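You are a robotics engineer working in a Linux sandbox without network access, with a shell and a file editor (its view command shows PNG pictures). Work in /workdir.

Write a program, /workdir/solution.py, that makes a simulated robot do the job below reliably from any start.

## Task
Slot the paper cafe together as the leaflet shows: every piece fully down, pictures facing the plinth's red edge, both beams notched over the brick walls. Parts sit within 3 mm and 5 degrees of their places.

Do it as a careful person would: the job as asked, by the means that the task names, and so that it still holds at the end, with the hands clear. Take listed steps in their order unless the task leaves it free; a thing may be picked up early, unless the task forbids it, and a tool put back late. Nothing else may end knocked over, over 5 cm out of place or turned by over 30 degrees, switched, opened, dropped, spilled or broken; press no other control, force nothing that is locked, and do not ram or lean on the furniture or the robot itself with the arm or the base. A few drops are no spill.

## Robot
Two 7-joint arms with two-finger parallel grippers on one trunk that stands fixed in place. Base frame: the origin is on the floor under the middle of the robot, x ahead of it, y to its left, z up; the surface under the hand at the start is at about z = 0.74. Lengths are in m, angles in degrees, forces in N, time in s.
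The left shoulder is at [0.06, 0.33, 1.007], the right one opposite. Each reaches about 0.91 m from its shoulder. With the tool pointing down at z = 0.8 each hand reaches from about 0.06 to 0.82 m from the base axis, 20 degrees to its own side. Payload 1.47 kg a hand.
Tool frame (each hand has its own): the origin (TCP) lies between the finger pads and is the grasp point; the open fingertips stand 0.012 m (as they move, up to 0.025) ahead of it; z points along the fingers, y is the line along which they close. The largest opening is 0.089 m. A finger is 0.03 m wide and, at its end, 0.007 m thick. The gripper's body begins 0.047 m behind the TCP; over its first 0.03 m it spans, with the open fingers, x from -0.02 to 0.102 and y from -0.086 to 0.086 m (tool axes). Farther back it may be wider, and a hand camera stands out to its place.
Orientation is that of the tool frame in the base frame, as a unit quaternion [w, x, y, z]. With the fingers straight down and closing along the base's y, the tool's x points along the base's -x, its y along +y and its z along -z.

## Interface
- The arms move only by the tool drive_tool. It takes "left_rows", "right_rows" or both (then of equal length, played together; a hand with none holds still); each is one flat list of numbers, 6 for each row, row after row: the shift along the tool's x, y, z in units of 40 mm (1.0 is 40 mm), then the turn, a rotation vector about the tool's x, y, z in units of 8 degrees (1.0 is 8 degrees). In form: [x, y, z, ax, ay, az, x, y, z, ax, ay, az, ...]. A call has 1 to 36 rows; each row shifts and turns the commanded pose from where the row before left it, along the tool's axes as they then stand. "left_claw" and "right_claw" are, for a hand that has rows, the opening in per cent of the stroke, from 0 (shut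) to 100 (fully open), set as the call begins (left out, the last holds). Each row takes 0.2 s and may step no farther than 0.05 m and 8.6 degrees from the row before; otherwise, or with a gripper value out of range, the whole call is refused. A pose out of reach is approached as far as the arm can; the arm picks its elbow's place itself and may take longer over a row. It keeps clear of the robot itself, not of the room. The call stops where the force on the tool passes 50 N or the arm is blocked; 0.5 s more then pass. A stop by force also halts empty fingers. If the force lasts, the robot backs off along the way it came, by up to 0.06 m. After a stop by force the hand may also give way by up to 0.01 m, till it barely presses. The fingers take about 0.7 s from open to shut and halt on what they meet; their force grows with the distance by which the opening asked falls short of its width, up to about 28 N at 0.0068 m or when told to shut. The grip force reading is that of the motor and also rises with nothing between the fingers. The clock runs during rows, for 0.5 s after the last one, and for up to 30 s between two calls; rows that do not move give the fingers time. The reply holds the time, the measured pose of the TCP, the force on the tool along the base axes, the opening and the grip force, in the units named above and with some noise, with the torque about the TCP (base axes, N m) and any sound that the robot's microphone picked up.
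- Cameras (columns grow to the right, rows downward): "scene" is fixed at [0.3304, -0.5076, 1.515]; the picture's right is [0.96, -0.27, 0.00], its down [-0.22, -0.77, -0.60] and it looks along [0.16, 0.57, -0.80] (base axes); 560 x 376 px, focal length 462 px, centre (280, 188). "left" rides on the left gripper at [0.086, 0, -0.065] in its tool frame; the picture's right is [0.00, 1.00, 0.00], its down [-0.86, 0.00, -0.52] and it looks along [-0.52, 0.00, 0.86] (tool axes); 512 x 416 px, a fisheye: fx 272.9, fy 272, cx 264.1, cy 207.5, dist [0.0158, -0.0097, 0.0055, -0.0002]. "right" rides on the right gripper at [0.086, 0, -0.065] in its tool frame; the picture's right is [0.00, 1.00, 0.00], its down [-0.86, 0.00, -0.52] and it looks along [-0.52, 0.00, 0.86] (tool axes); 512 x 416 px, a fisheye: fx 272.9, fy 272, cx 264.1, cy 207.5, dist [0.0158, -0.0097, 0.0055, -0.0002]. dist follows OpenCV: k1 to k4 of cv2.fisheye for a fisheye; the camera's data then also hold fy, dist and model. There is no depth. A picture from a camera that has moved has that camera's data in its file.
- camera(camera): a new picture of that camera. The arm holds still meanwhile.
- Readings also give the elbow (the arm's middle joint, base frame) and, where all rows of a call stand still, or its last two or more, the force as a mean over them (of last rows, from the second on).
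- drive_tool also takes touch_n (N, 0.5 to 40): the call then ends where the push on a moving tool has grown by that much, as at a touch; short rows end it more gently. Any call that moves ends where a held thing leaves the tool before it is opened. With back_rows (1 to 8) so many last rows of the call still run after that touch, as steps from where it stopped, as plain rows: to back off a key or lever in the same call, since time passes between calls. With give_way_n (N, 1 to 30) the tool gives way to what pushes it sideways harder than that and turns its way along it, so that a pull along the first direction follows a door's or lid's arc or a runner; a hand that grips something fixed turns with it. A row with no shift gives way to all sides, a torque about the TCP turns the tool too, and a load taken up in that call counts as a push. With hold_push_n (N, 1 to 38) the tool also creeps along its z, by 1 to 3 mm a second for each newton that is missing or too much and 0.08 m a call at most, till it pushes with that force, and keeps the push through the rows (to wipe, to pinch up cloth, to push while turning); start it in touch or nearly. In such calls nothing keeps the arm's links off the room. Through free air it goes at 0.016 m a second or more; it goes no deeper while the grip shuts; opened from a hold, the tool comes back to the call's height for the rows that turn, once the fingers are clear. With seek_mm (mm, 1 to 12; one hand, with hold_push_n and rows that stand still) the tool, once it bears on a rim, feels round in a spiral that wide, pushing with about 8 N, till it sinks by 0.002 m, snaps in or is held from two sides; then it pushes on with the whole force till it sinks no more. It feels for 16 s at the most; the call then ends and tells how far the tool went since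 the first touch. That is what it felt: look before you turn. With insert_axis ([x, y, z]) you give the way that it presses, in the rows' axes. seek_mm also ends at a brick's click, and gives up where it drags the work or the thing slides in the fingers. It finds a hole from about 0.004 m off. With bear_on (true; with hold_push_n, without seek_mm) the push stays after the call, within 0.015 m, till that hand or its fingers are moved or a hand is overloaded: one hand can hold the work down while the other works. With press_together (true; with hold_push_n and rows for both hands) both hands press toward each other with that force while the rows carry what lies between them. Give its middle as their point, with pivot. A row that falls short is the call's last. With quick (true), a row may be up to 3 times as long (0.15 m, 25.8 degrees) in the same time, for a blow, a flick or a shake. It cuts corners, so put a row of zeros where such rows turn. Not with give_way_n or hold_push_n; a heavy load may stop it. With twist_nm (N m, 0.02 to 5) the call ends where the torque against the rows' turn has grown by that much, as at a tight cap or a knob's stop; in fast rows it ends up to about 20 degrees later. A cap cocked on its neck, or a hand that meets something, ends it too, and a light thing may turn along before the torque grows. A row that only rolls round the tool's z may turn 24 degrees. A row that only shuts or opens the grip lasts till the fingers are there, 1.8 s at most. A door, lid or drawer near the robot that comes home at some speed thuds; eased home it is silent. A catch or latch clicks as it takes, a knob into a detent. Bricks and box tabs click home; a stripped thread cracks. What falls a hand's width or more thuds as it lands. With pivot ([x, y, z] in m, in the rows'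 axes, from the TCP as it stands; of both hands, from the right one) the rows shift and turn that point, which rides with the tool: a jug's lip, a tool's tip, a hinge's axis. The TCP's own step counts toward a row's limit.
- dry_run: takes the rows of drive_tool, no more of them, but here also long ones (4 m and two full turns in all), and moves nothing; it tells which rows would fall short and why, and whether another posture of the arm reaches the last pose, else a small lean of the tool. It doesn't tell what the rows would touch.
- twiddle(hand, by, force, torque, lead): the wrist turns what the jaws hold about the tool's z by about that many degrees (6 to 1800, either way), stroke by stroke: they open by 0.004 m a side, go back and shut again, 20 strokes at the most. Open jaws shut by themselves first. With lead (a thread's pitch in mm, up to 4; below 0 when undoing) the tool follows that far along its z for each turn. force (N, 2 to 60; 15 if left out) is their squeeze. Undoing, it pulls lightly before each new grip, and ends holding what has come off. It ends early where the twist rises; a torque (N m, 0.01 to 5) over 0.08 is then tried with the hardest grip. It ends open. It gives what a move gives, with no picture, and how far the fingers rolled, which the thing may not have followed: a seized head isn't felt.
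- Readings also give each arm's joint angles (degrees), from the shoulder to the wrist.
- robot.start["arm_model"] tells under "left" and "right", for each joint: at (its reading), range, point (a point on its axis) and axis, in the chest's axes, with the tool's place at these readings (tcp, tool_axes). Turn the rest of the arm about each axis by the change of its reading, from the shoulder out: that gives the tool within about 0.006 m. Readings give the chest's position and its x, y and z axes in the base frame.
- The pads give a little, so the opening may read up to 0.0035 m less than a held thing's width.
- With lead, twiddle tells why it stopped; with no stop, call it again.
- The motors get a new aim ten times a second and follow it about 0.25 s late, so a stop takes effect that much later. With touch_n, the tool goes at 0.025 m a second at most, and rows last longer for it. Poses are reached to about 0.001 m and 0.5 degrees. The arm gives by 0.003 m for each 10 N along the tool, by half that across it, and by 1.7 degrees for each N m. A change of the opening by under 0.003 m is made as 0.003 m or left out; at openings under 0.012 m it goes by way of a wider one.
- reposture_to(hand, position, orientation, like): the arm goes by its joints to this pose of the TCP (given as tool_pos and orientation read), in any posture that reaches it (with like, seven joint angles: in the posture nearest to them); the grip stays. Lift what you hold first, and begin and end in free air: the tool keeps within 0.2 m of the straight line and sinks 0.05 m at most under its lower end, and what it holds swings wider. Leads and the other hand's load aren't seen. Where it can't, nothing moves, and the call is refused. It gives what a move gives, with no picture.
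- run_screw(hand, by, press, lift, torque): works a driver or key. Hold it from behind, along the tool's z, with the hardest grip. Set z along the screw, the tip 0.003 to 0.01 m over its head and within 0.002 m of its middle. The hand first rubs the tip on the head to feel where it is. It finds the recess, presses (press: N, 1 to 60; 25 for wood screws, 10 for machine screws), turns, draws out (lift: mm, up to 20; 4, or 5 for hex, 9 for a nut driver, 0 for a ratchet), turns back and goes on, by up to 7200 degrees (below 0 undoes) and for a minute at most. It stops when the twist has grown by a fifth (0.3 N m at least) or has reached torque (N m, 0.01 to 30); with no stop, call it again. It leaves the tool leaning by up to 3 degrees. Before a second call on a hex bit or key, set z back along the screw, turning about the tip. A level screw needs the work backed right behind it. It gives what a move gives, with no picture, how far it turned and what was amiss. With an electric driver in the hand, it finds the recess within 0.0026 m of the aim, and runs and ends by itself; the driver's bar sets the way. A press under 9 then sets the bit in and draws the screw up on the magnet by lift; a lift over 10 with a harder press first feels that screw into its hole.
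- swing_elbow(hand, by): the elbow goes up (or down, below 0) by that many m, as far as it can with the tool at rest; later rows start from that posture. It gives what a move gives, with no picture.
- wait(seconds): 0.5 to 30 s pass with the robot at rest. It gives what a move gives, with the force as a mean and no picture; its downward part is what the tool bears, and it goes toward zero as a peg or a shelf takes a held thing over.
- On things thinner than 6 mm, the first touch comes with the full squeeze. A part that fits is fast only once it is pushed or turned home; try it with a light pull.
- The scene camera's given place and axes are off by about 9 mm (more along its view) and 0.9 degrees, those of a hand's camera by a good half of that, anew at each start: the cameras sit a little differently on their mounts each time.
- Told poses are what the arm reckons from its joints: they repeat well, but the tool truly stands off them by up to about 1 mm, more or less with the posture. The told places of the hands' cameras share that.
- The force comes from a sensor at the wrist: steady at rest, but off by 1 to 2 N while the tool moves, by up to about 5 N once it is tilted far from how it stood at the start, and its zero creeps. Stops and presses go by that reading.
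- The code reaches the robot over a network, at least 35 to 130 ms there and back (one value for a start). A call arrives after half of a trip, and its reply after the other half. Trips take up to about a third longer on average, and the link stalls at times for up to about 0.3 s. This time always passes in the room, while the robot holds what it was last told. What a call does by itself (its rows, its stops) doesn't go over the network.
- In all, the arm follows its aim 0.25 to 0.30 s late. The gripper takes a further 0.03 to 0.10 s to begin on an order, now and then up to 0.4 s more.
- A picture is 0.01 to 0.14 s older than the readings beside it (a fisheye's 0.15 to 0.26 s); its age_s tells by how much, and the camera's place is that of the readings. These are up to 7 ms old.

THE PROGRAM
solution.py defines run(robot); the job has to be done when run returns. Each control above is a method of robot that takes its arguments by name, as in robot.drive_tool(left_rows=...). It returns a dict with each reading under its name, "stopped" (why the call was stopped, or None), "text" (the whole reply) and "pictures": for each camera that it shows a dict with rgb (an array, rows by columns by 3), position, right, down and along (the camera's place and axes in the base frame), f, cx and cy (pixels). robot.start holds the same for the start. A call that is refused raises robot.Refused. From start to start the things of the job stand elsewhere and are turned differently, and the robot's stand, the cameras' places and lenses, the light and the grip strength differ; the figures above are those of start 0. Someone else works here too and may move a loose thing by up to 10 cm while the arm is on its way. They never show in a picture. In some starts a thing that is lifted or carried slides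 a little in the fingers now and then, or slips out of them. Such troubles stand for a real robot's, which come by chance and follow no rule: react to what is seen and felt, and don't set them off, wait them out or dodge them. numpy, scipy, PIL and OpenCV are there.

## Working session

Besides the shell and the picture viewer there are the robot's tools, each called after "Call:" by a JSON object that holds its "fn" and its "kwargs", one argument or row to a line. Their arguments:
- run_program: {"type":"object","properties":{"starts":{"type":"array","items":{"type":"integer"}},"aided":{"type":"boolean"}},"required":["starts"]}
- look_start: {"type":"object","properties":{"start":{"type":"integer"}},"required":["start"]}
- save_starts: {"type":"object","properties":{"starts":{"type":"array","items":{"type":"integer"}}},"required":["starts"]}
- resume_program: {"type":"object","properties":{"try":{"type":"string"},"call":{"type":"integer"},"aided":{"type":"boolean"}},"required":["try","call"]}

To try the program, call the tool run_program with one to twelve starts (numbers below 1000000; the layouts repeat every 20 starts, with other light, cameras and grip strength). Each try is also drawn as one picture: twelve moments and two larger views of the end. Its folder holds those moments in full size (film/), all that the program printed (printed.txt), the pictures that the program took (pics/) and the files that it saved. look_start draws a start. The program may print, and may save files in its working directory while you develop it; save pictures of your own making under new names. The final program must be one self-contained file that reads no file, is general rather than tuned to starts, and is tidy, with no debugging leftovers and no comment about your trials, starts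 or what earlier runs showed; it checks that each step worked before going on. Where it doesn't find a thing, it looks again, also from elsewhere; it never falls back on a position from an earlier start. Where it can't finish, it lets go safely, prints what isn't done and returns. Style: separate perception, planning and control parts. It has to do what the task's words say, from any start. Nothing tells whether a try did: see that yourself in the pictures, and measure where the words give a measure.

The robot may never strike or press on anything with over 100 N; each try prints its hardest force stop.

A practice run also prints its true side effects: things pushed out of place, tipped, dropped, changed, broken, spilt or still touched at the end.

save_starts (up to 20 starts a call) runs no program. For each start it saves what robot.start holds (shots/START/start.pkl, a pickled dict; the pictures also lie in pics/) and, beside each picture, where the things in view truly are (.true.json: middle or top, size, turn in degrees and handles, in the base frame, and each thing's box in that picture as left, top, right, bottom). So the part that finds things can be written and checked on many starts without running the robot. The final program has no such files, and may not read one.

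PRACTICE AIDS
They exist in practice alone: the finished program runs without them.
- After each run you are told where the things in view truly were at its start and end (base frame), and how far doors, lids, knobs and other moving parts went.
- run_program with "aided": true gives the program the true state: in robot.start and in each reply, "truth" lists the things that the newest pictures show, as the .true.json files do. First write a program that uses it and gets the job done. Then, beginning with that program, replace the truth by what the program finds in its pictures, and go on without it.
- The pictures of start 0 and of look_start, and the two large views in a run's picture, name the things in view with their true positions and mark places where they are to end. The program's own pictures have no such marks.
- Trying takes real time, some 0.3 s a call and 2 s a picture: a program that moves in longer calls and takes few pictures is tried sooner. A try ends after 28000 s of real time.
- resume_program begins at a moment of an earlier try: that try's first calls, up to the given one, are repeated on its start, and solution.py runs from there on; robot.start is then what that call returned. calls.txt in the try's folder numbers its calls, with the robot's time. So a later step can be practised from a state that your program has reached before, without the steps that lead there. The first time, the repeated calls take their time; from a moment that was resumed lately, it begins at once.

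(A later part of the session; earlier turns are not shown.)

```bash
cd /workdir; cat src/1_*.py src/2_*.py
```

```text
"""Slots the paper cafe together with two arms.

Lengths are in mm and angles in degrees. A pose is a 4x4 matrix; most functions also take stacks of them.
Unless named otherwise, poses are in the kit's frame: the origin is the middle of the plinth's top,
x points away from the red edge and z points up. In a piece's own frame the origin is the middle of
its foot, x points to the right of its picture, y up the picture and z out of it.

Parts: geometry, the kit, perception, planning, control, the job.
"""
import itertools
from collections import namedtuple
from functools import partial
from operator import attrgetter

import cv2
import numpy as np
from numpy.linalg import inv, norm
from scipy.optimize import least_squares
from scipy.spatial.transform import Rotation

RANDOM = np.random.default_rng(0)


# ---------------------------------------------------------------------------------------------
# Geometry
# ---------------------------------------------------------------------------------------------

def vector(*parts):
    return np.stack(np.broadcast_arrays(*parts), -1).astype(float)


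def unit(v):
    return v / (norm(v, axis=-1, keepdims=True) + 1e-12)


def across(v, axis):
    return v - axis * (v * axis).sum(-1, keepdims=True)


def swing_to(start, end):
    """The rotation vector that turns one direction into others."""
    return unit(np.cross(start, end)) * np.degrees(np.arccos(np.clip(end @ start, -1, 1)))[..., None]


def frame(position=(0, 0, 0), turn=(0, 0, 0)):
    """Pose from a position and a rotation vector."""
    position, turn = np.broadcast_arrays(position, turn)
    pose = np.zeros(position.shape[:-1] + (4, 4))
    matrices = Rotation.from_rotvec(np.radians(turn).reshape(-1, 3)).as_matrix()
    pose[..., :3, :3] = matrices.reshape(position.shape[:-1] + (3, 3))
    pose[..., :3, 3] = position
    pose[..., 3, 3] = 1
    return pose


def shift(x=0, y=0, z=0):
    return frame(vector(x, y, z))


def spin(x=0, y=0, z=0):
    return frame(turn=vector(x, y, z))


def nudge(six):
    return frame(six[..., :3], six[..., 3:])


def six_of(pose):
    """Position and rotation vector of a pose: the inverse of nudge."""
    turn = Rotation.from_matrix(pose[..., :3, :3].reshape(-1, 3, 3)).as_rotvec(degrees=True)
    return np.concatenate([pose[..., :3, 3], turn.reshape(pose.shape[:-2] + (3,))], -1)


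def apart(a, b):
    """Distance and angle between poses."""
    six = six_of(inv(a) @ b)
    return norm(six[..., :3], axis=-1), norm(six[..., 3:], axis=-1)


def level(pose):
    """A small move without its lift and tilt."""
    return nudge(six_of(pose) * (1, 1, 0, 0, 0, 1))


def carry(pose, points):
    return np.asarray(points) @ np.swapaxes(pose[..., :3, :3], -1, -2) + pose[..., None, :3, 3]


def combinations(*values):
    return np.array(list(itertools.product(*values)), float).T


DOWN, UP = spin(y=180), np.array([0, 0, 1.0])
COMPASS = spin(z=np.arange(0, 360, 30))[:, :3, 0]

Solid = namedtuple('Solid', 'pose half paint', defaults=[None])


def box(x, y, z, paint=None):
    """Solid that spans three ranges. Its paint is a colour or a function of points in the solid."""
    low, high = np.sort([x, y, z], axis=1).T
    return Solid(frame((low + high) / 2), (high - low) / 2, paint)


def moved(pose, solids, grown=0):
    return [Solid(pose @ solid.pose, solid.half + grown, solid.paint) for solid in solids]


def gaps(poses, movers, obstacles, far=40):
    """Separation (pose, mover, obstacle) between boxes by their separating axes, capped at far."""
    a, half_a = poses[:, None] @ np.array([s.pose for s in movers]), np.array([s.half for s in movers])
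    b, half_b = np.array([s.pose for s in obstacles]), np.array([s.half for s in obstacles])
    extent_a = (abs(a[..., :3, :3]) @ half_a[:, :, None])[..., 0]
    extent_b = (abs(b[:, :3, :3]) @ half_b[:, :, None])[..., 0]
    between = a[:, :, None, :3, 3] - b[:, :3, 3]
    result = np.minimum((abs(between) - extent_a[:, :, None] - extent_b).max(-1), far)
    n, i, j = np.nonzero(result < far)
    axes_a, axes_b = np.swapaxes(a[n, i, :3, :3], 1, 2), np.swapaxes(b[j, :3, :3], 1, 2)
    crossed = np.cross(axes_a[:, :, None], axes_b[:, None]).reshape(-1, 9, 3)
    crossed = np.where(norm(crossed, axis=-1, keepdims=True) > 1e-3, unit(crossed), axes_a[:, :1])
    axes = np.concatenate([axes_a, axes_b, crossed], 1)
    spans = (abs(axes @ between[n, i, j, :, None]) - abs(axes @ a[n, i, :3, :3]) @ half_a[i, :, None]
             - abs(axes @ b[j, :3, :3]) @ half_b[j, :, None])
    result[n, i, j] = np.minimum(spans.max((1, 2)), far)
    return result


def strike(solid, origins, rays):
    """Where rays enter a solid: the distance (infinite for a miss) and the point in the solid's frame."""
    axes = solid.pose[:3, :3]
    start, along = (origins - solid.pose[:3, 3]) @ axes, rays @ axes + 1e-9
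    middle, spread = -start / along, solid.half / abs(along)
    enter, leave = (middle - spread).max(-1), (middle + spread).min(-1)
    return np.where((enter < leave) & (enter > 0), enter, np.inf), start + enter[..., None] * along


# ---------------------------------------------------------------------------------------------
# The kit: what the pieces look like, where the leaflet puts them, and the board that holds them
# ---------------------------------------------------------------------------------------------

WHITE, GREY, BLACK, CREAM = (176, 168, 151), (146, 146, 141), (38, 36, 33), (172, 155, 116)
RED, PINK, PLUM, YELLOW, ORANGE = (140, 45, 41), (172, 98, 108), (140, 66, 82), (172, 135, 41), (135, 62, 38)
GREEN, TEAL, BLUE, SKY = (62, 99, 50), (40, 90, 82), (52, 71, 110), (122, 146, 158)
BROWN, TAN, UMBER, BRICK = (92, 55, 38), (118, 82, 46), (56, 40, 32), (140, 68, 36)
KRAFT, MAT, TILE, SAND = (160, 132, 90), (51, 67, 84), (198, 184, 154), (152, 126, 84)

THICKNESS, TAB_DEPTH, NOTCH_DEPTH, SQUARE = 3, 12, 10, 15
LEAN = 3  # the most that a slot or a rail lets a piece lean
RAIL_TOP, BOARD_TOP, TABLE_TOP = -5, -16, -27
RAILS = [(x, side * 222, 98) for x in (-110, -45, 30, 120) for side in (1, -1)] + [(127, 0, 80)]
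STANDING = spin(z=-90) @ spin(x=90)


def rect(colour, left, right, bottom, top):
    return colour, [(left, bottom), (right, bottom), (right, top), (left, top)]


def oval(colour, x, y, across, up=None):
    angles = np.radians(np.arange(0, 360, 15))
    return colour, vector(x + across * np.cos(angles), y + (up or across) * np.sin(angles))


def mug(colour, x, y):
    return colour, [(x - 4.5, y), (x + 4.5, y), (x + 3.4, y + 1.5), (x + 4.4, y + 9.5), (x - 4.4, y + 9.5),
                    (x - 3.4, y + 1.5)]


def mirrored(points):
    return [(-x, y) for x, y in points]


def symmetric(right_half):
    return right_half + mirrored(right_half[::-1])


def notch(x, mouth, floor):
    lead = (mouth + floor) / 2
    return [(x + 4.5, mouth), (x + 2, lead), (x + 2, floor), (x - 2, floor), (x - 2, lead), (x - 4.5, mouth)]


class Artwork:
    """A cutout's outline and print as a picture, and weighted samples of it for matching."""
    SCALE = 4

    def __init__(self, tab, outline, shapes, both_sides=False):
        self.tab, self.both_sides = tab, both_sides
        self.width, self.height = 2 * max(abs(x) for x, _ in outline), max(y for _, y in outline)
        if tab:
            outline = [(1.5 - tab / 2, 0), (tab / 2 - 1.5, 0), (tab / 2, 2), (tab / 2, TAB_DEPTH), *outline,
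                       (-tab / 2, TAB_DEPTH), (-tab / 2, 2)]
        size = int(self.height * self.SCALE) + 1, int(self.width * self.SCALE) + 1
        self.picture, self.mask = np.full(size + (3,), WHITE, np.uint8), np.zeros(size, np.uint8)
        for canvas, layers in ((self.picture, shapes), (self.mask, [(1, outline)])):
            for colour, points in layers:
                corners = np.round(np.add(points, (self.width / 2, 0)) * self.SCALE).astype(np.int32)
                cv2.fillPoly(canvas, [corners], colour)
        rows, columns = np.nonzero(self.mask)
        self.points = vector(columns / self.SCALE - self.width / 2, rows / self.SCALE, 0)
        self.centre, self.balance = shift(y=self.height / 2), self.points.mean(0, keepdims=True)
        faces = (-THICKNESS / 2, THICKNESS / 2)
        self.solids = [box((-self.width / 2, self.width / 2), (TAB_DEPTH * bool(tab), self.height), faces)]
        if tab:
            self.solids.append(box((-tab / 2, tab / 2), (0, TAB_DEPTH), faces))
        self.drawn = box((-self.width / 2, self.width / 2), (0, self.height), faces, self.paint)
        self.rough, self.fine = self.swatch(140, 2.0, 0, 0), self.swatch(1300, 0.6, 3, 1.5)
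        contour = cv2.findContours(self.mask, cv2.RETR_EXTERNAL, cv2.CHAIN_APPROX_NONE)[0][0][::6, 0] / self.SCALE
        self.outline = vector(contour[:, 0] - self.width / 2, contour[:, 1], 0)
        ahead = np.roll(contour, -1, 0) - np.roll(contour, 1, 0)
        self.outward = np.degrees(np.arctan2(ahead[:, 0], -ahead[:, 1]))
        self.rim = np.r_[self.outline[::len(contour) // 36], self.rough.points[::8]]

    def paint(self, points):
        rows, columns = ((points[:, 1::-1] + (self.height / 2, self.width / 2)) * self.SCALE).astype(int).T
        printed = (abs(points[:, 2]) if self.both_sides else points[:, 2]) > THICKNESS / 2 - 0.01
        colours = np.where(printed[:, None], self.picture[rows, columns], KRAFT)
        return np.where(self.mask[rows, columns, None], colours, np.nan)

    def swatch(self, count, blur, edge_bias, margin):
        """Samples that crowd round the print's edges. Those in the margin lie just outside the cutout."""
        pad = round(margin * self.SCALE)
        mask, picture = np.pad(self.mask, pad), np.pad(self.picture, ((pad, pad), (pad, pad), (0, 0)), 'edge')
        picture = cv2.GaussianBlur(np.float32(picture), (0, 0), blur * self.SCALE)
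        contrast = cv2.morphologyEx(mask * (picture.mean(-1) + 100), cv2.MORPH_GRADIENT, np.ones((7, 7)))
        rows, columns = np.nonzero(cv2.dilate(mask, np.ones((2 * pad + 1, 2 * pad + 1))))
        odds = np.cumsum(1 + edge_bias * np.minimum(contrast[rows, columns] / 60, 1))
        chosen = np.searchsorted(odds, (np.arange(count) + RANDOM.random(count)) * odds[-1] / count)
        rows, columns = rows[chosen], columns[chosen]
        front = picture[rows, columns]
        back = front if self.both_sides else np.broadcast_to(KRAFT, front.shape)
        points = vector(columns - pad, rows - pad, 0) / self.SCALE - (self.width / 2, 0, 0)
        return Swatch(points, np.float32([back, front]), mask[rows, columns] > 0, THICKNESS / 2, blur > 1)


Swatch = namedtuple('Swatch', 'points colours inside relief soft')


def chair(colour, facing):
    turned = list if facing > 0 else mirrored
    outline = [(12.3, 12), (12.6, 35), (3, 36), (-2, 40), (-2.2, 54), (-12.3, 54), (-12.3, 12)]
    bars = [(-11, -3, 37, 52.7), (-11, -7.8, 12, 37), (7.8, 10.8, 12, 29), (-11, 12, 28.3, 34), (-8, 8, 17.8, 20.2)]
    return Artwork(16, turned(outline)[::facing], [(colour, turned(rect(colour, *bar)[1])) for bar in bars]
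                   + [rect(BROWN, -3.5, 3.5, 12, 13.2)])


def brick_wall():
    courses = [(row, 12 + 8 * row) for row in range(13)]
    return Artwork(80, symmetric([(60, 12), (60, 112), *notch(40, 112, 102)]), [
        rect(CREAM, -60, 60, 12, 112),
        *(rect(BRICK, x + 0.6, x + 15.4, y + 0.4, y + 7.2) for row, y in courses
          for x in range(-64 - row % 2 * 8, 64, 16)),
        rect(WHITE, -22.2, 22.2, 37.5, 74), oval(WHITE, 0, 74, 22.2), rect(SKY, -20.2, 20.2, 39.5, 74),
        oval(SKY, 0, 74, 20.2), rect(WHITE, -0.8, 0.8, 39, 95), rect(WHITE, -21, 21, 65.8, 67.4)], True)


def cafe_pieces():
    """The pieces in the leaflet's order, each with its place on the plinth."""
    beam = [*notch(80, 0, NOTCH_DEPTH)[::-1], (91, 0), (91, 27)]
    flags = (RED, YELLOW, TEAL, PINK, RED, YELLOW, RED, PINK, TEAL, YELLOW, RED)
    blooms = ((-13.2, 33), (-4.4, 35), (4.6, 32), (13, 33.8))
    espresso = Artwork(34, symmetric([(25.5, 12), (25.5, 61), (19.5, 66), (18.5, 72)]), [
        rect(RED, -24.4, 24.4, 12, 61.6), rect(GREY, -20, 20, 47.6, 58.6), rect(BLACK, -17, 17, 18, 44),
        rect(GREY, -20, 20, 14.6, 18), oval(WHITE, 0, 53.2, 3.7),
        *(oval(BLACK, x, 53.2, 2.2) for x in (-14, -8, 8, 14)), *(mug(WHITE, x, 18.6) for x in (-9, 8.4)),
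        *(rect(GREY, x - 4.4, x + 4.4, 36.4, 44) for x in (-8.7, 8.7)),
        *(mug(YELLOW, x, 61.6) for x in (-14, -1, 12))])
    dresser = Artwork(40, symmetric([(26.5, 12), (26.5, 79)]), [
        rect(BROWN, -25.3, 25.3, 12, 77.4), rect(CREAM, -21, 21, 56.4, 73), rect(CREAM, -21, 21, 37.4, 54),
        rect(TAN, -21, -1.8, 14.6, 33.4), rect(TAN, 1.8, 21, 14.6, 33.4),
        mug(RED, -14, 56.6), mug(TEAL, 0, 56.6), mug(PINK, 13.4, 56.6),
        *(rect(UMBER, x - 4.4, x + 4.4, 37.4, 48.4) for x in (-13.5, 0.4, 13.4))])
    counter = Artwork(56, [(38, 12), (38, 34), (40, 36), (40, 41), (33, 44), (31.5, 53.5), (11, 53.5), (9, 45),
                           (2, 42), (-5, 44), (-9, 52), (-18, 59), (-27, 53), (-32, 44), (-40, 41), (-40, 36),
                           (-38, 34), (-38, 12)], [
        oval(GREY, -18.3, 40, 12, 15), rect(PINK, -26.4, -10, 41, 48), rect(GREY, 11.8, 31.2, 40, 52),
        rect(BLACK, 14.6, 28.2, 47, 50.4), rect(TEAL, -36.7, 36.7, 12, 36), rect(BROWN, -39.4, 39.4, 36, 40)])
    plant = Artwork(14.5, symmetric([(11, 12), (13.8, 30), (12, 37), (15.5, 52), (15, 58), (6, 61), (1, 65)]), [
        (GREEN, symmetric([(4.5, 31), (10, 39), (14, 49), (14.3, 56), (9, 56), (7, 59.5), (3, 59), (1, 63.5)])),
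        (ORANGE, symmetric([(9.5, 12), (11, 28), (12.3, 28), (12.3, 31.5)]))])
    table = Artwork(20, symmetric([(14.5, 12), (18.5, 19), (16.5, 39), (13, 43), (12.5, 49.5)]), [
        rect(BLACK, -13, 13, 11.6, 14), rect(BLACK, -1.7, 1.7, 14, 19), (YELLOW, symmetric([(17.2, 19), (15.5, 38)])),
        *(oval(CREAM, x, y, 1.1) for x in (-10.2, -3.4, 3.4, 10.2) for y in (24, 32)),
        rect(UMBER, -11.5, -2.5, 47, 48), rect(UMBER, 2.5, 11.5, 47, 48)])
    flowers = Artwork(28, symmetric([(19.5, 12), (19.5, 35), (17, 38.7), (4, 40)]), [
        *(oval(GREEN, x, 25.8, 4.8, 4.2) for x, _ in blooms), rect(PLUM, -18, 18, 12, 23),
        *(oval(PINK, x, y, 4.4) for x, y in blooms), *(oval(YELLOW, x, y, 1.4) for x, y in blooms)])
    chalkboard = Artwork(22, symmetric([(15.5, 12), (12, 48.5)]), [
        (BROWN, symmetric([(14.3, 12), (11, 47)])), (BLACK, symmetric([(14, 14), (11.2, 44.5)])),
        mug(WHITE, -0.7, 30.5), *(rect(GREY, -8.2, x, y, y + 1.2) for x, y in ((6, 17), (4.4, 21), (3.4, 25)))])
    striped = Artwork(100, symmetric([(74, 12), (74, 112)]), [
        *(rect(CREAM, x, x + 4.8, 40, 112) for x in range(-75, 75, 10)), rect(TAN, -74, 74, 12, 40),
        *(rect(colour, x - size, x + size, 97 - size, 93 + size) for x in (-44, 44)
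          for colour, size in ((UMBER, 13), (WHITE, 11.2))),
        rect(TEAL, -50.5, -40, 88.5, 100.5), rect(RED, 37.5, 48, 88.5, 100.5),
        oval(UMBER, 0, 96, 10), oval(WHITE, 0, 96, 8.4)])
    bunting = Artwork(0, symmetric(beam), [
        rect(SKY, -91, 91, 0, 27),
        *((colour, [(x - 6, 23.2), (x + 6, 23.2), (x, 6)]) for colour, x in zip(flags, range(-70, 71, 14)))], True)
    awning = Artwork(0, symmetric(beam + [(28.5, 27), (22, 33), (12, 36.8), (4, 38)]), [
        *(rect(RED, x, x + 9.8, 0, 27) for x in range(-95, 95, 20)), oval(UMBER, 0, 22, 29, 15)])
    bricks, tabbed, notched = brick_wall(), -TAB_DEPTH, 100 - 2 * NOTCH_DEPTH
    return [Piece(name, art, frame((x, y, z), (0, 0, yaw)) @ STANDING) for name, art, x, y, z, yaw in (
        ('espresso machine', espresso, 36, 36, tabbed, 0), ('dresser', dresser, 36, -34, tabbed, 0),
        ('pot plant', plant, 9, -52, tabbed, 0), ('counter', counter, 9, 20, tabbed, 0),
        ('blue chair', chair(BLUE, -1), -19, -37, tabbed, 0), ('round table', table, -19, -2, tabbed, 0),
        ('red chair', chair(RED, 1), -19, 33, tabbed, 0),
        ('flower box', flowers, -52, 50, tabbed, 0), ('chalkboard', chalkboard, -52, -54, tabbed, 0),
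        ('striped wall', striped, 64, 0, tabbed, 0),
        ('left brick wall', bricks, 0, 80, tabbed, 90), ('right brick wall', bricks, 0, -80, tabbed, -90),
        ('bunting beam', bunting, 40, 0, notched, 0), ('awning beam', awning, -40, 0, notched, 0))]


class Piece:
    """A cutout: its seat, its pose (None while that is unknown) and where it was last known to be."""

    def __init__(self, name, art, seat):
        self.name, self.art, self.seat = name, art, seat
        self.seats = [seat, seat @ spin(y=180)] if art.both_sides else [seat]
        self.depth = TAB_DEPTH if art.tab else 2 * NOTCH_DEPTH
        self.slot = moved(seat, [box((-art.tab / 2, art.tab / 2), (0, TAB_DEPTH + 2), (-2, 2))])[0]
        self.pose, self.last_pose, self.attempts, self.failed_grasps = None, seat, 0, []

    def lose(self, pose):
        self.pose, self.last_pose = None, pose

    def middle(self, pose):
        return (pose @ self.art.centre)[:3, 3]

    def nearest_seat(self):
        return min(self.seats, key=lambda seat: apart(seat, self.pose)[1])

    def near_seat(self, pose, distance, angle):
        """Whether, at a pose, both ends of its foot are so near their places and it is turned by less than the angle."""
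        if pose is None:
            return False
        ends = shift(np.array([-0.5, 0.5]) * self.art.width)
        off, turned = apart(np.array(self.seats)[:, None] @ ends, pose @ ends)
        return ((off < distance) & (turned < angle)).all(-1).any()

    def in_slot(self):
        return self.near_seat(self.pose, 7, 9)

    def seated(self):
        """Fully down in its place. The lean that a slot then allows is within the job's limits."""
        return self.near_seat(self.pose, 2.2, 4.5)

    def in_rail(self):
        x, y, z = self.pose[:3, 3]
        standing = self.pose[2, 1] > 0.98 and abs(self.pose[0, 2]) > 0.98 and abs(z - BOARD_TOP) < 3
        return standing and any(abs(x - rail_x) < 5 and abs(y - rail_y) < half for rail_x, rail_y, half in RAILS)

    def upright(self):
        """Its pose without the slight lean and turn that the play of a rail or a slot allows."""
        normal, rim = self.pose[:3, 2], carry(self.pose, self.art.rim)
        swing = swing_to(normal, max(COMPASS[::3], key=normal.dot))
        foot = rim[rim[:, 2] < rim[:, 2].min() + 1].mean(0)
        return frame(foot, swing * (norm(swing) < 9)) @ frame(-foot) @ self.pose


def kit_solids(pieces):
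    """The plinth, the board with its rails and brackets, and the table."""
    def floor(points):
        light = np.floor(points[:, :2] / SQUARE).sum(-1, keepdims=True) % 2 == 0
        colours = np.where(points[:, :1] < -66, RED, np.where(light, TILE, SAND))
        colours[points[:, 2] < 7.99] = UMBER
        colours[distance_to([piece.slot for piece in pieces], points * (1, 1, 0)) < 0] = BLACK
        return colours

    solids = [box((-75, 75), (-92, 92), (BOARD_TOP, 0), floor),
              box((-140, 150), (-325, 325), (BOARD_TOP - 1, BOARD_TOP), MAT),
              box((-145, 155), (-330, 330), (TABLE_TOP, BOARD_TOP - 0.1), KRAFT)]
    for (x, y, half), side in itertools.product(RAILS, (1, -1)):
        solids.append(box((x + 2 * side, x + 8 * side), (y - half, y + half), (BOARD_TOP, RAIL_TOP), KRAFT))
    for x, y in itertools.product((1, -1), (1, -1)):
        solids.append(box((58 * x, 81 * x), (75 * y, 98 * y), (BOARD_TOP, -8), KRAFT))
    return solids


TABLE = box((-600, 600), (-700, 700), (TABLE_TOP - 40, TABLE_TOP))
LEAFLET, = moved(frame((258, 0, TABLE_TOP), (0, 28, 0)), [box((0, 300), (-400, 400), (0, 330))])
```

```bash
cd /workdir; cat -n src/3_*.py
```

```text
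     1	
     2	
     3	# ---------------------------------------------------------------------------------------------
     4	# Perception: pictures are compared with a model of the scene
     5	# ---------------------------------------------------------------------------------------------
     6	
     7	OPPONENT = np.float32([[1 / 3, 1, 0.5], [1 / 3, -1, 0.5], [1 / 3, 0, -1]])
     8	PIECE_TOLERANCE, SCENE_TOLERANCE = np.float32([0.24, 0.14, 0.14]), np.float32([0.25, 0.07, 0.08])
     9	SHADE, HUE_LIMIT = np.float32([1, -0.1, -0.05]), 0.06
    10	
    11	
    12	def tones(rgb):
    13	    """Log brightness and two log hues, so that light and shade only add a constant."""
    14	    return np.log(np.asarray(rgb, np.float32) + 40) @ OPPONENT
    15	
    16	
    17	def mismatch(difference, tolerance):
    18	    """From 0 for equal tones to 1 for unrelated ones."""
    19	    squared = np.square(difference) @ tolerance ** -2
    20	    return squared / (squared + 1)
    21	
    22	
    23	class View:
    24	    """A picture with its lens, the camera's pose, and what is known to lie before that camera."""
    25	
    26	    def __init__(self, picture):
    27	        self.rgb = np.asarray(picture['rgb'], np.float32)
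    28	        self.focal = np.float32([picture['f'], picture.get('fy', picture['f'])])
    29	        self.centre = np.float32([picture['cx'], picture['cy']])
    30	        self.fisheye = picture.get('model') == 'fisheye'
    31	        self.distortion = np.float32([*picture['dist'][::-1], 1]) if self.fisheye else None
    32	        axes = Rotation.from_matrix(np.column_stack([picture[key] for key in ('right', 'down', 'along')]))
    33	        self.told = frame(np.multiply(picture['position'], 1000), axes.as_rotvec(degrees=True))
    34	        self.pose, self.hands = self.told, []
    35	        self.tones = [tones(cv2.GaussianBlur(self.rgb, (0, 0), blur)) for blur in (0.5, 2.2)]
    36	        self.lit = self.tones[1][..., 0] > np.log(42)
    37	        self.depth = np.float32(1e5) * self.lit
    38	        self.novelty = np.full(self.depth.shape, 0.7, np.float32)
    39	
    40	    def pixels(self, points):
    41	        """Projects points that are given in the camera's frame."""
    42	        radius = np.hypot(points[..., 0], points[..., 1]) + 1e-6
    43	        if self.fisheye:
    44	            angle = np.arctan2(radius, points[..., 2])
    45	            scale = angle * np.polyval(self.distortion, angle * angle) / radius
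    46	        else:
    47	            scale = 1 / np.maximum(points[..., 2], 1e-3)
    48	        return points[..., :2] * scale[..., None] * self.focal + self.centre
    49	
    50	    def rays(self, pixels):
    51	        """Directions, in the fisheye camera's frame, of pixels."""
    52	        plane = (pixels - self.centre) / self.focal
    53	        radius = angle = norm(plane, axis=-1, keepdims=True) + 1e-9
    54	        for _ in range(3):
    55	            angle = radius / np.polyval(self.distortion, angle * angle)
    56	        return np.concatenate([plane / radius * np.sin(angle), np.cos(angle)], -1)
    57	
    58	    def expect(self, scenery):
    59	        """Draws the known scene to learn what it hides and which pixels it does not explain."""
    60	        height, width = self.depth.shape
    61	        rays = self.rays(vector(*np.meshgrid(range(width), range(height)))).reshape(-1, 3) @ self.pose[:3, :3].T
    62	        depth, colours, faces, upward = render([TABLE, *scenery, *self.hands], self.pose[:3, 3], rays)
    63	        seen, expected, known = self.tones[0].reshape(-1, 3), tones(colours), np.isfinite(colours[:, 0])
    64	        cast = np.median((seen - expected)[known & upward], 0) if (known & upward).sum() > 1000 else 0
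    65	        self.tones = [image - np.float32(cast) for image in self.tones]
    66	        seen = self.tones[0].reshape(-1, 3)
    67	        for face in np.unique(faces[known & ~upward]):
    68	            pixels = np.nonzero(faces == face)[0]
    69	            expected[pixels] += np.clip(np.median(seen[pixels] - expected[pixels], 0), (-1, -0.1, -0.1), (0.2, 0.2, 0.2))
    70	        spots = self.pose[:3, 3] + depth[:, None] * rays
    71	        table = ~known & (abs(spots - (0, 0, TABLE_TOP)) < (210, 400, 0.1)).all(-1)
    72	        expected[~known] = np.median(seen[table], 0) if table.any() else tones(WHITE)
    73	        seen, expected = self.tones[0], expected.reshape(height, width, 3)
    74	        shadowed = tones(0.55 * np.maximum(np.exp(expected @ inv(OPPONENT)) - 40, 0))
    75	        low, high = cv2.erode(expected, np.ones((5, 5))), cv2.dilate(expected, np.ones((5, 5)))
    76	        depth_of_shadow = np.clip((low - seen)[..., :1] / np.maximum((expected - shadowed)[..., :1], 0.01), 0, 1)
    77	        seen = seen + depth_of_shadow * (expected - shadowed)
    78	        excess = seen - np.clip(seen, low - np.float32([0.03, 0.03, 0.03]), high + np.float32([0.05, 0.03, 0.03]))
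    79	        contrast = cv2.morphologyEx(self.tones[0][..., 0], cv2.MORPH_GRADIENT, np.ones((7, 7)))
    80	        edges = ((high - low)[..., 0] > 0.2) & (cv2.erode(known.reshape(height, width) * 1.0, np.ones((5, 5))) > 0)
    81	        missing = np.clip(1 - 3 * contrast / np.clip((high - low)[..., 0], 1e-3, 0.4), 0, 1) * edges
    82	        self.novelty = np.maximum(mismatch(excess, SCENE_TOLERANCE), missing)
    83	        chequer = (abs(spots - (4, 0, 0)) < (66, 87, 0.01)).all(-1)
    84	        landmarks = edges.ravel() & ~chequer & (abs(spots[:, :2]) < (90, 130)).all(-1)
    85	        self.landmarks = rays[landmarks], self.novelty.ravel()[landmarks]
    86	        self.depth = np.float32(depth.reshape(height, width)) * self.lit
    87	        self.familiar = (known | table).reshape(height, width)
    88	
    89	    def misfit(self, loose):
    90	        """The share of the edges round the plinth that don't show where they should, but for those behind solids."""
    91	        rays, novelty = self.landmarks
    92	        bare = render(loose, self.pose[:3, 3], rays)[0] > 1e5
    93	        return novelty[bare].sum() / (bare.sum() + 500)
    94	
    95	
    96	def lookup(image, pixels, how=cv2.INTER_LINEAR):
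    97	    return cv2.remap(image, np.ascontiguousarray(pixels, np.float32), None, how)
    98	
    99	
   100	def render(solids, origin, rays):
   101	    """For each ray: how far it goes, the colour (NaN if unpainted) and number of the face it meets,
   102	    and whether that face looks up."""
   103	    depth, colours = np.full(len(rays), 1e6), np.full((len(rays), 3), np.nan)
   104	    faces, upward = np.zeros(len(rays), int), np.zeros(len(rays), bool)
   105	    for number, solid in enumerate(solids):
   106	        towards = solid.pose[:3, 3] - origin
   107	        beyond = towards @ towards - solid.half @ solid.half
   108	        near = np.nonzero(rays @ towards > (np.sqrt(beyond) if beyond > 0 else -np.inf))[0]
   109	        distance, points = strike(solid, origin, rays[near])
   110	        hit = distance < depth[near]
   111	        near, distance, points = near[hit], distance[hit], points[hit]
   112	        paint = np.nan if solid.paint is None else solid.paint
   113	        if callable(paint):
   114	            paint = paint(points * 0.9999)
   115	            hit = np.isfinite(paint[:, 0])
   116	            near, distance, points, paint = near[hit], distance[hit], points[hit], paint[hit]
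   117	        axis = (abs(points) - solid.half).argmax(-1)
   118	        depth[near], colours[near], faces[near] = distance, paint, 3 * number + axis
   119	        upward[near] = abs(solid.pose[2, axis]) > 0.9
   120	    return depth, colours, faces, upward
   121	
   122	
   123	def overlay(swatch, poses, view):
   124	    """Lays a swatch over a picture at each pose. For each sample: its pixel, its share of the picture (a full
   125	    view from 200 mm counts as one), its tones, and by how much the pixel's tones differ, shade aside."""
   126	    seen = inv(view.pose) @ poses
   127	    facing = -(seen[:, :3, 2] * seen[:, :3, 3]).sum(-1)
   128	    spots = carry(np.float32(seen @ shift(z=np.sign(facing) * swatch.relief)), np.float32(swatch.points))
   129	    pixels, distance = view.pixels(spots), np.sqrt(np.square(spots) @ np.ones(3, np.float32))
   130	    area = np.float32(abs(facing)[:, None] / len(swatch.points)) / distance * (200 / np.maximum(distance, 150)) ** 2
   131	    area *= lookup(view.depth, pixels, cv2.INTER_NEAREST) > distance - 1.5
   132	    expected = tones(swatch.colours)[(facing > 0).astype(int)]
   133	    difference = lookup(view.tones[swatch.soft], pixels) - expected
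   134	    inner = (area * swatch.inside)[:, None]
   135	    shade = inner @ difference / (inner.sum(-1, keepdims=True) + 1e-9)
   136	    light = shade[..., :1] * SHADE
   137	    return pixels, area, expected, difference - light - np.clip(shade - light, -HUE_LIMIT, HUE_LIMIT)
   138	
   139	
   140	def weigh(swatch, poses, views, presumption=0):
   141	    """For each pose: by how much the swatch explains the pixels it covers better than the known scene does,
   142	    and stands out from those around it. A presumption that the thing is there discounts the known scene."""
   143	    gain = np.zeros(len(poses))
   144	    for view, first in itertools.product(views, range(0, len(poses), 400)):
   145	        pixels, area, _, difference = overlay(swatch, poses[first:first + 400], view)
   146	        wrong, novelty = mismatch(difference, PIECE_TOLERANCE), np.maximum(lookup(view.novelty, pixels), presumption)
   147	        gain[first:first + 400] += (area * np.where(swatch.inside, novelty - wrong, wrong - 0.55)).sum(-1)
   148	    return gain
   149	
   150	
   151	class Sighting(namedtuple('Sighting', 'pose gain cover likeness')):
   152	    """A fitted pose. Cover tells how much of the thing shows, likeness how well that agrees with its model."""
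   153	
   154	    def sure(self, least_cover=0.06, least_likeness=0.58):
   155	        return self.likeness > least_likeness and self.gain > 0.06 * self.cover and self.cover > least_cover
   156	
   157	
   158	def likeness(area, inside, expected, difference):
   159	    """A print is judged by its correlation with the picture, a plain face by its evenness and its outline."""
   160	    inner, outer = (area * part / (area @ part + 1e-9) for part in (inside, ~inside))
   161	    drawn = (expected - inner @ expected) / PIECE_TOLERANCE
   162	    seen, wrong = drawn + difference / PIECE_TOLERANCE, mismatch(difference, PIECE_TOLERANCE)
   163	    shared, pattern, scatter = (inner @ (a * b).sum(-1) for a, b in ((drawn, seen), (drawn, drawn), (seen, seen)))
   164	    return shared / np.sqrt(pattern * scatter) if pattern > 0.3 else 0.35 + (outer - inner) @ wrong
   165	
   166	
   167	def sighting(swatch, pose, views, gain):
   168	    overlays = [[part[0] for part in overlay(swatch, pose[None], view)[1:]] for view in views]
   169	    cover = np.array([area @ swatch.inside for area, _, _ in overlays]) + 1e-9
   170	    alike = [likeness(area, swatch.inside, *rest) for area, *rest in overlays]
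   171	    return Sighting(pose, gain, cover.sum(), np.average(alike, weights=cover))
   172	
   173	
   174	def vacant(art, pose, views):
   175	    """Whether the views show the known background where a cutout should be."""
   176	    cover = novelty = 0
   177	    for view in views:
   178	        pixels, area, _, _ = overlay(art.rough, pose[None], view)
   179	        cover, novelty = cover + area.sum(), novelty + (area * lookup(view.novelty, pixels)).sum()
   180	    return cover > 0.25 and novelty < 0.22 * cover
   181	
   182	
   183	def climb(score, poses, spread, pivot, rounds, brood, keep):
   184	    """Improves the best few poses by ever smaller random steps about a pivot. Returns them, best first."""
   185	    scores = score(poses)
   186	    best = np.argsort(-scores)[:keep]
   187	    poses, scores = poses[best], scores[best]
   188	    rows = np.arange(len(poses))
   189	    for scale in np.geomspace(1, 0.1, rounds):
   190	        steps = RANDOM.normal(size=(len(poses), brood, 6)) * spread * scale
   191	        trials = poses[:, None] @ pivot @ nudge(steps * (RANDOM.random(steps.shape) < 0.7)) @ inv(pivot)
   192	        tried = score(trials.reshape(-1, 4, 4)).reshape(len(poses), brood)
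   193	        winners = tried.argmax(1)
   194	        better = tried[rows, winners] > scores
   195	        poses[better], scores[better] = trials[rows, winners][better], tried[rows, winners][better]
   196	    return poses[np.argsort(-scores)]
   197	
   198	
   199	def distance_to(solids, points):
   200	    """Distance of points from the nearest solid, negative inside it."""
   201	    nearest = np.full(points.shape[:-1], 50, np.float32)
   202	    for solid in solids:
   203	        beyond = abs(carry(np.float32(inv(solid.pose)), points)) - np.float32(solid.half)
   204	        nearest = np.minimum(nearest, np.maximum(np.maximum(beyond[..., 0], beyond[..., 1]), beyond[..., 2]))
   205	    return nearest
   206	
   207	
   208	class Matcher:
   209	    """Scores poses of one cutout in some views, less a penalty for those that it can hardly be in."""
   210	
   211	    def __init__(self, art, views, penalty, presumption):
   212	        self.art, self.views, self.penalty, self.presumption = art, views, penalty, presumption
   213	
   214	    def score(self, swatch, poses):
   215	        return weigh(swatch, poses, self.views, self.presumption) - len(self.views) * self.penalty(poses)
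   216	
   217	    def rough(self, poses):
   218	        return self.score(self.art.rough, poses)
   219	
   220	    def fine(self, poses):
   221	        return self.score(self.art.fine, poses)
   222	
   223	    def polish(self, poses, freedom, pivot):
   224	        """The best of some roughly right poses, fitted closely along the free axes."""
   225	        spread = np.array([1, 1, 1, 2, 2, 1.5]) * (np.asarray(freedom) > 0)
   226	        poses = climb(self.fine, poses, 1.5 * spread, pivot, 8, 16, 4)
   227	        poses = climb(self.fine, poses, 0.7 * spread, pivot, 12, 30, 1)
   228	        return sighting(self.art.fine, poses[0], self.views, self.fine(poses)[0])
   229	
   230	
   231	def find_near(art, views, guesses, doubt, pivot=np.eye(4), slack=1):
   232	    """Doubt tells how far the guesses may be off along and about each axis of the pivot, slack times that at most."""
   233	    guesses, doubt = np.reshape(guesses, (-1, 4, 4)), np.array(doubt)
   234	    to_first = inv(guesses[0] @ pivot)
   235	    spanned = six_of(to_first @ guesses @ pivot)
   236	
   237	    def out_of_bounds(poses):
   238	        offsets = six_of(to_first @ poses @ pivot)
   239	        excess = np.maximum(spanned.min(0) - offsets, offsets - spanned.max(0)) - slack * doubt - 0.2
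   240	        return 0.1 * np.maximum(excess, 0).sum(-1)
   241	
   242	    matcher = Matcher(art, views, out_of_bounds, 0.6)
   243	    steps = nudge(RANDOM.uniform(-1, 1, (800 // len(guesses), 1, 6)) * doubt)
   244	    poses = (guesses @ pivot @ steps @ inv(pivot)).reshape(-1, 4, 4)
   245	    poses = climb(matcher.rough, poses, np.minimum(doubt / 2, 4), pivot, 6, 16, 12)
   246	    return matcher.polish(np.concatenate([guesses, poses]), doubt, pivot)
   247	
   248	
   249	def find_in_rails(art, views, taken):
   250	    """The cutout stands in a rail, beside the solids that are already taken."""
   251	    def overleaning(poses):
   252	        return 0.1 * np.maximum(np.degrees(abs(poses[:, 2, 2])) - LEAN - 1, 0)
   253	
   254	    places = np.array([shift(x, y + along, BOARD_TOP) @ STANDING for x, y, half in RAILS
   255	                       for along in np.arange(-half, half, 3)])
   256	    places = places[distance_to(taken, carry(places, art.rough.points)).min(-1) > 0]
   257	    matcher, freedom = Matcher(art, views, overleaning, 0.6), np.array([2, 0, 0, 2, 0, 0])
   258	    return matcher.polish(climb(matcher.rough, places, freedom, np.eye(4), 4, 10, 24), freedom, np.eye(4))
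   259	
   260	
   261	def unrest(art, poses, supports, slots):
   262	    """How far poses are from resting on the supports, or in a slot, without sinking in or toppling."""
   263	    points = carry(np.float32(poses), np.float32(art.rim))
   264	    distance, lowered = distance_to(supports, points), distance_to(supports, points - np.float32(2 * UP))
   265	    in_slot = distance_to(slots, points) < 1
   266	    distance[in_slot], lowered[in_slot] = THICKNESS / 2, 0
   267	    clear, sunk = np.maximum(distance - 2.5, 0), np.clip(1.2 - distance, 0, 3).mean(-1)
   268	    afloat = (clear + 5 * np.maximum(lowered - distance + 1, 0)).min(-1)
   269	    spread = (points - carry(poses, art.balance)) @ np.float32(COMPASS.T)
   270	    toppling = -(spread - 6 * clear[..., None]).max(1).min(-1) * ~in_slot.any(-1)
   271	    return 0.15 * sunk + 0.008 * np.minimum(afloat, 20) + 0.003 * np.clip(toppling - 3, 0, 30)
   272	
   273	
   274	def find_anywhere(art, views, supports, slots, around, radius, hints):
   275	    """The cutout may lie in any pose within the radius of a place. Hints are poses that are worth trying."""
   276	    matcher = Matcher(art, views, lambda poses: unrest(art, poses, supports, slots), 0)
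   277	    centre, size = art.centre, max(art.width, art.height)
   278	    middles = likely_spots(views, around, radius, size, 9000)
   279	    poses = frame(middles, Rotation.random(len(middles), RANDOM).as_rotvec(degrees=True))
   280	    heading, flip, *slope = RANDOM.uniform((0, 0, -12, -12), (360, 2, 12, 12), (len(middles) // 3, 4)).T
   281	    poses[::3] = frame(middles[::3], vector(*slope, 0)) @ spin(z=heading) @ spin(y=180 * np.floor(flip))
   282	    poses[1::3] = frame(middles[1::3], vector(*slope, 0)) @ spin(z=heading) @ STANDING
   283	    spread = np.array([size / 10 + 3, size / 10 + 3, 4, 12, 12, 12])
   284	    poses = climb(matcher.rough, poses @ inv(centre), spread, centre, 8, 8, 240)
   285	    poses = distinct(climb(matcher.rough, poses, spread / 2, centre, 8, 16, 60), centre, 6)
   286	    flip, roll = combinations((0, 180), range(0, 360, 90))
   287	    poses = np.array([*poses, hints[0]])[:, None] @ centre @ spin(y=flip) @ spin(z=roll) @ inv(centre)
   288	    poses = distinct(climb(matcher.rough, poses.reshape(-1, 4, 4), spread * 0.6, centre, 14, 16, 56), centre, 6)
   289	    return max((matcher.polish(pose[None], np.ones(6), centre) for pose in [*poses, *hints]), key=attrgetter('gain'))
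   290	
   291	
   292	def likely_spots(views, around, radius, size, count):
   293	    """Random spots, most of them where every view shows something unexplained."""
   294	    steps = np.arange(-radius, radius, 4.0)
   295	    x, y, z = np.meshgrid(around[0] + steps, around[1] + steps, np.arange(TABLE_TOP, 115, 4.0), indexing='ij')
   296	    spots = vector(x, y, z).reshape(len(steps), -1, 3)
   297	    votes = np.zeros(spots.shape[:2])
   298	    for view in views:
   299	        seen = carry(inv(view.pose), spots)
   300	        pixels = view.pixels(seen)
   301	        in_sight = lookup(view.depth, pixels, cv2.INTER_NEAREST) > norm(seen, axis=-1)
   302	        votes += in_sight * (lookup(cv2.GaussianBlur(view.novelty, (0, 0), size / 12), pixels) - 0.1)
   303	    odds = np.maximum(votes.ravel(), 1e-3) ** 4
   304	    return spots.reshape(-1, 3)[RANDOM.choice(len(odds), count, p=odds / odds.sum())]
   305	
   306	
   307	def distinct(poses, centre, count):
   308	    kept = [poses[0]]
   309	    for pose in poses:
   310	        distance, angle = apart(np.array(kept) @ centre, pose @ centre)
   311	        if len(kept) < count and ((distance > 8) | (angle > 25)).all():
   312	            kept.append(pose)
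   313	    return np.array(kept)
   314	
   315	
   316	def kit_swatch(solids):
   317	    """Samples of the bare kit as it looks from above, smoothed so that the chequer does not show."""
   318	    x, y = np.meshgrid(np.arange(-140, 151, 2.0), np.arange(-326, 327, 2.0))
   319	    spots = vector(x, y, -1e5).reshape(-1, 3)
   320	    depth, colours, _, _ = render(solids, np.array([0, 0, 1e5]), unit(spots))
   321	    spots = unit(spots) * depth[:, None] + (0, 0, 1e5)
   322	    colours = cv2.GaussianBlur(colours.reshape(x.shape + (3,)), (0, 0), 1.5).reshape(-1, 3)
   323	    odds = np.where((abs(spots[:, :2]) < (90, 107)).all(-1), 4.0, 1.0)
   324	    chosen = RANDOM.choice(len(spots), 700, p=odds / odds.sum())
   325	    return Swatch(spots[chosen], np.float32([colours[chosen]] * 2), np.ones(len(chosen), bool), 0, True)
   326	
   327	
   328	def find_kit(swatch, views, guess, reach, turn):
   329	    """The kit's pose within reach and turn of a guess, in the frame that the views are given in."""
   330	    count = int(np.clip(reach * reach * turn / 400, 300, 30000))
   331	    poses = guess @ nudge(RANDOM.uniform(-1, 1, (count, 6)) * (reach, reach, 0, 0, 0, turn))
   332	    sparse = swatch._replace(points=swatch.points[:150], colours=swatch.colours[:, :150], inside=swatch.inside[:150])
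   333	    for samples, spread, effort in ((sparse, (15, 15, 0, 0, 0, 6), (6, 12, 80)), (swatch, (6, 6, 3, 0, 0, 2), (12, 20, 5))):
   334	        poses = climb(lambda tried: weigh(samples, tried, views), poses, np.array(spread), np.eye(4), *effort)
   335	    return sighting(swatch, poses[0], views, weigh(swatch, poses[:1], views)[0])
   336	
   337	
   338	def chequer_corners(view, kit, reach):
   339	    """The chequer's corners (on the plinth, in the picture) within reach of where the kit's pose puts them."""
   340	    grain, half, slack = 0.4, 11, int(reach / 0.4)
   341	    signs = np.sign(np.arange(-half, half + 1, dtype=np.float32))
   342	    template = cv2.GaussianBlur(np.outer(signs, signs), (0, 0), 1.5)
   343	    steps = np.arange(-half - slack, half + slack + 1) * grain
   344	    patch, to_camera = vector(*np.meshgrid(steps, steps, indexing='ij'), 0), inv(view.pose) @ kit
   345	    grey, corners, found = view.rgb.mean(-1), [], []
   346	    for i, j in itertools.product(range(-4, 5), range(-5, 6)):
   347	        corner = vector(i, j, 0) * SQUARE
   348	        scores = cv2.matchTemplate(lookup(grey, view.pixels(carry(to_camera, patch + corner))),
   349	                                   template * (-1) ** (i + j), cv2.TM_CCOEFF_NORMED)
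   350	        a, b = np.unravel_index(scores.argmax(), scores.shape)
   351	        if scores[a, b] > 0.88 and 0 < min(a, b) and max(a, b) < 2 * slack:
   352	            offset = vector(a + summit(*scores[a - 1:a + 2, b]), b + summit(*scores[a, b - 1:b + 2]), slack)
   353	            corners.append(corner)
   354	            found.append(corner + (offset - slack) * grain)
   355	    return np.reshape(corners, (-1, 3)), view.pixels(carry(to_camera, np.reshape(found, (-1, 3))))
   356	
   357	
   358	def summit(before, middle, after):
   359	    return 0.5 * (before - after) / (before - 2 * middle + after - 1e-9)
   360	
   361	
   362	def fit_plinth(view, kit, doubt, reach):
   363	    """The kit's pose refined on the chequer's corners, or None if too few of them show."""
   364	    for slack in (reach, 1.6):
   365	        corners, pixels = chequer_corners(view, kit, slack)
   366	        if len(corners) < 8:
   367	            return None
   368	
   369	        def residuals(steps):
   370	            errors = view.pixels(carry(inv(view.pose) @ kit @ nudge(steps * doubt), corners)) - pixels
   371	            return np.r_[errors.ravel() / 0.2, steps]
   372	
   373	        fit = least_squares(residuals, np.zeros(6), loss='soft_l1')
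   374	        kit = kit @ nudge(fit.x * doubt)
   375	    return kit if np.median(abs(fit.fun)) < 1.5 else None
   376	
   377	
   378	def calibrate(mount, kit, sightings):
   379	    """A camera's pose on its hand and the kit's pose, from tool poses and the kit as seen at each."""
   380	    def solution(x):
   381	        return mount @ nudge(x[:6]), kit @ nudge(np.r_[x[6:9], 0, 0, x[9]])
   382	
   383	    def residuals(x):
   384	        camera, plinth = solution(x)
   385	        errors = six_of(np.array([inv(plinth) @ tool @ camera @ seen for tool, seen in sightings]))
   386	        return np.r_[(errors / (0.25, 0.25, 0.25, 0.15, 0.15, 0.08)).ravel(), x[:6] / (6, 6, 6, 0.7, 0.7, 0.7)]
   387	
   388	    return solution(least_squares(residuals, np.zeros(10), loss='soft_l1', f_scale=2).x)
```

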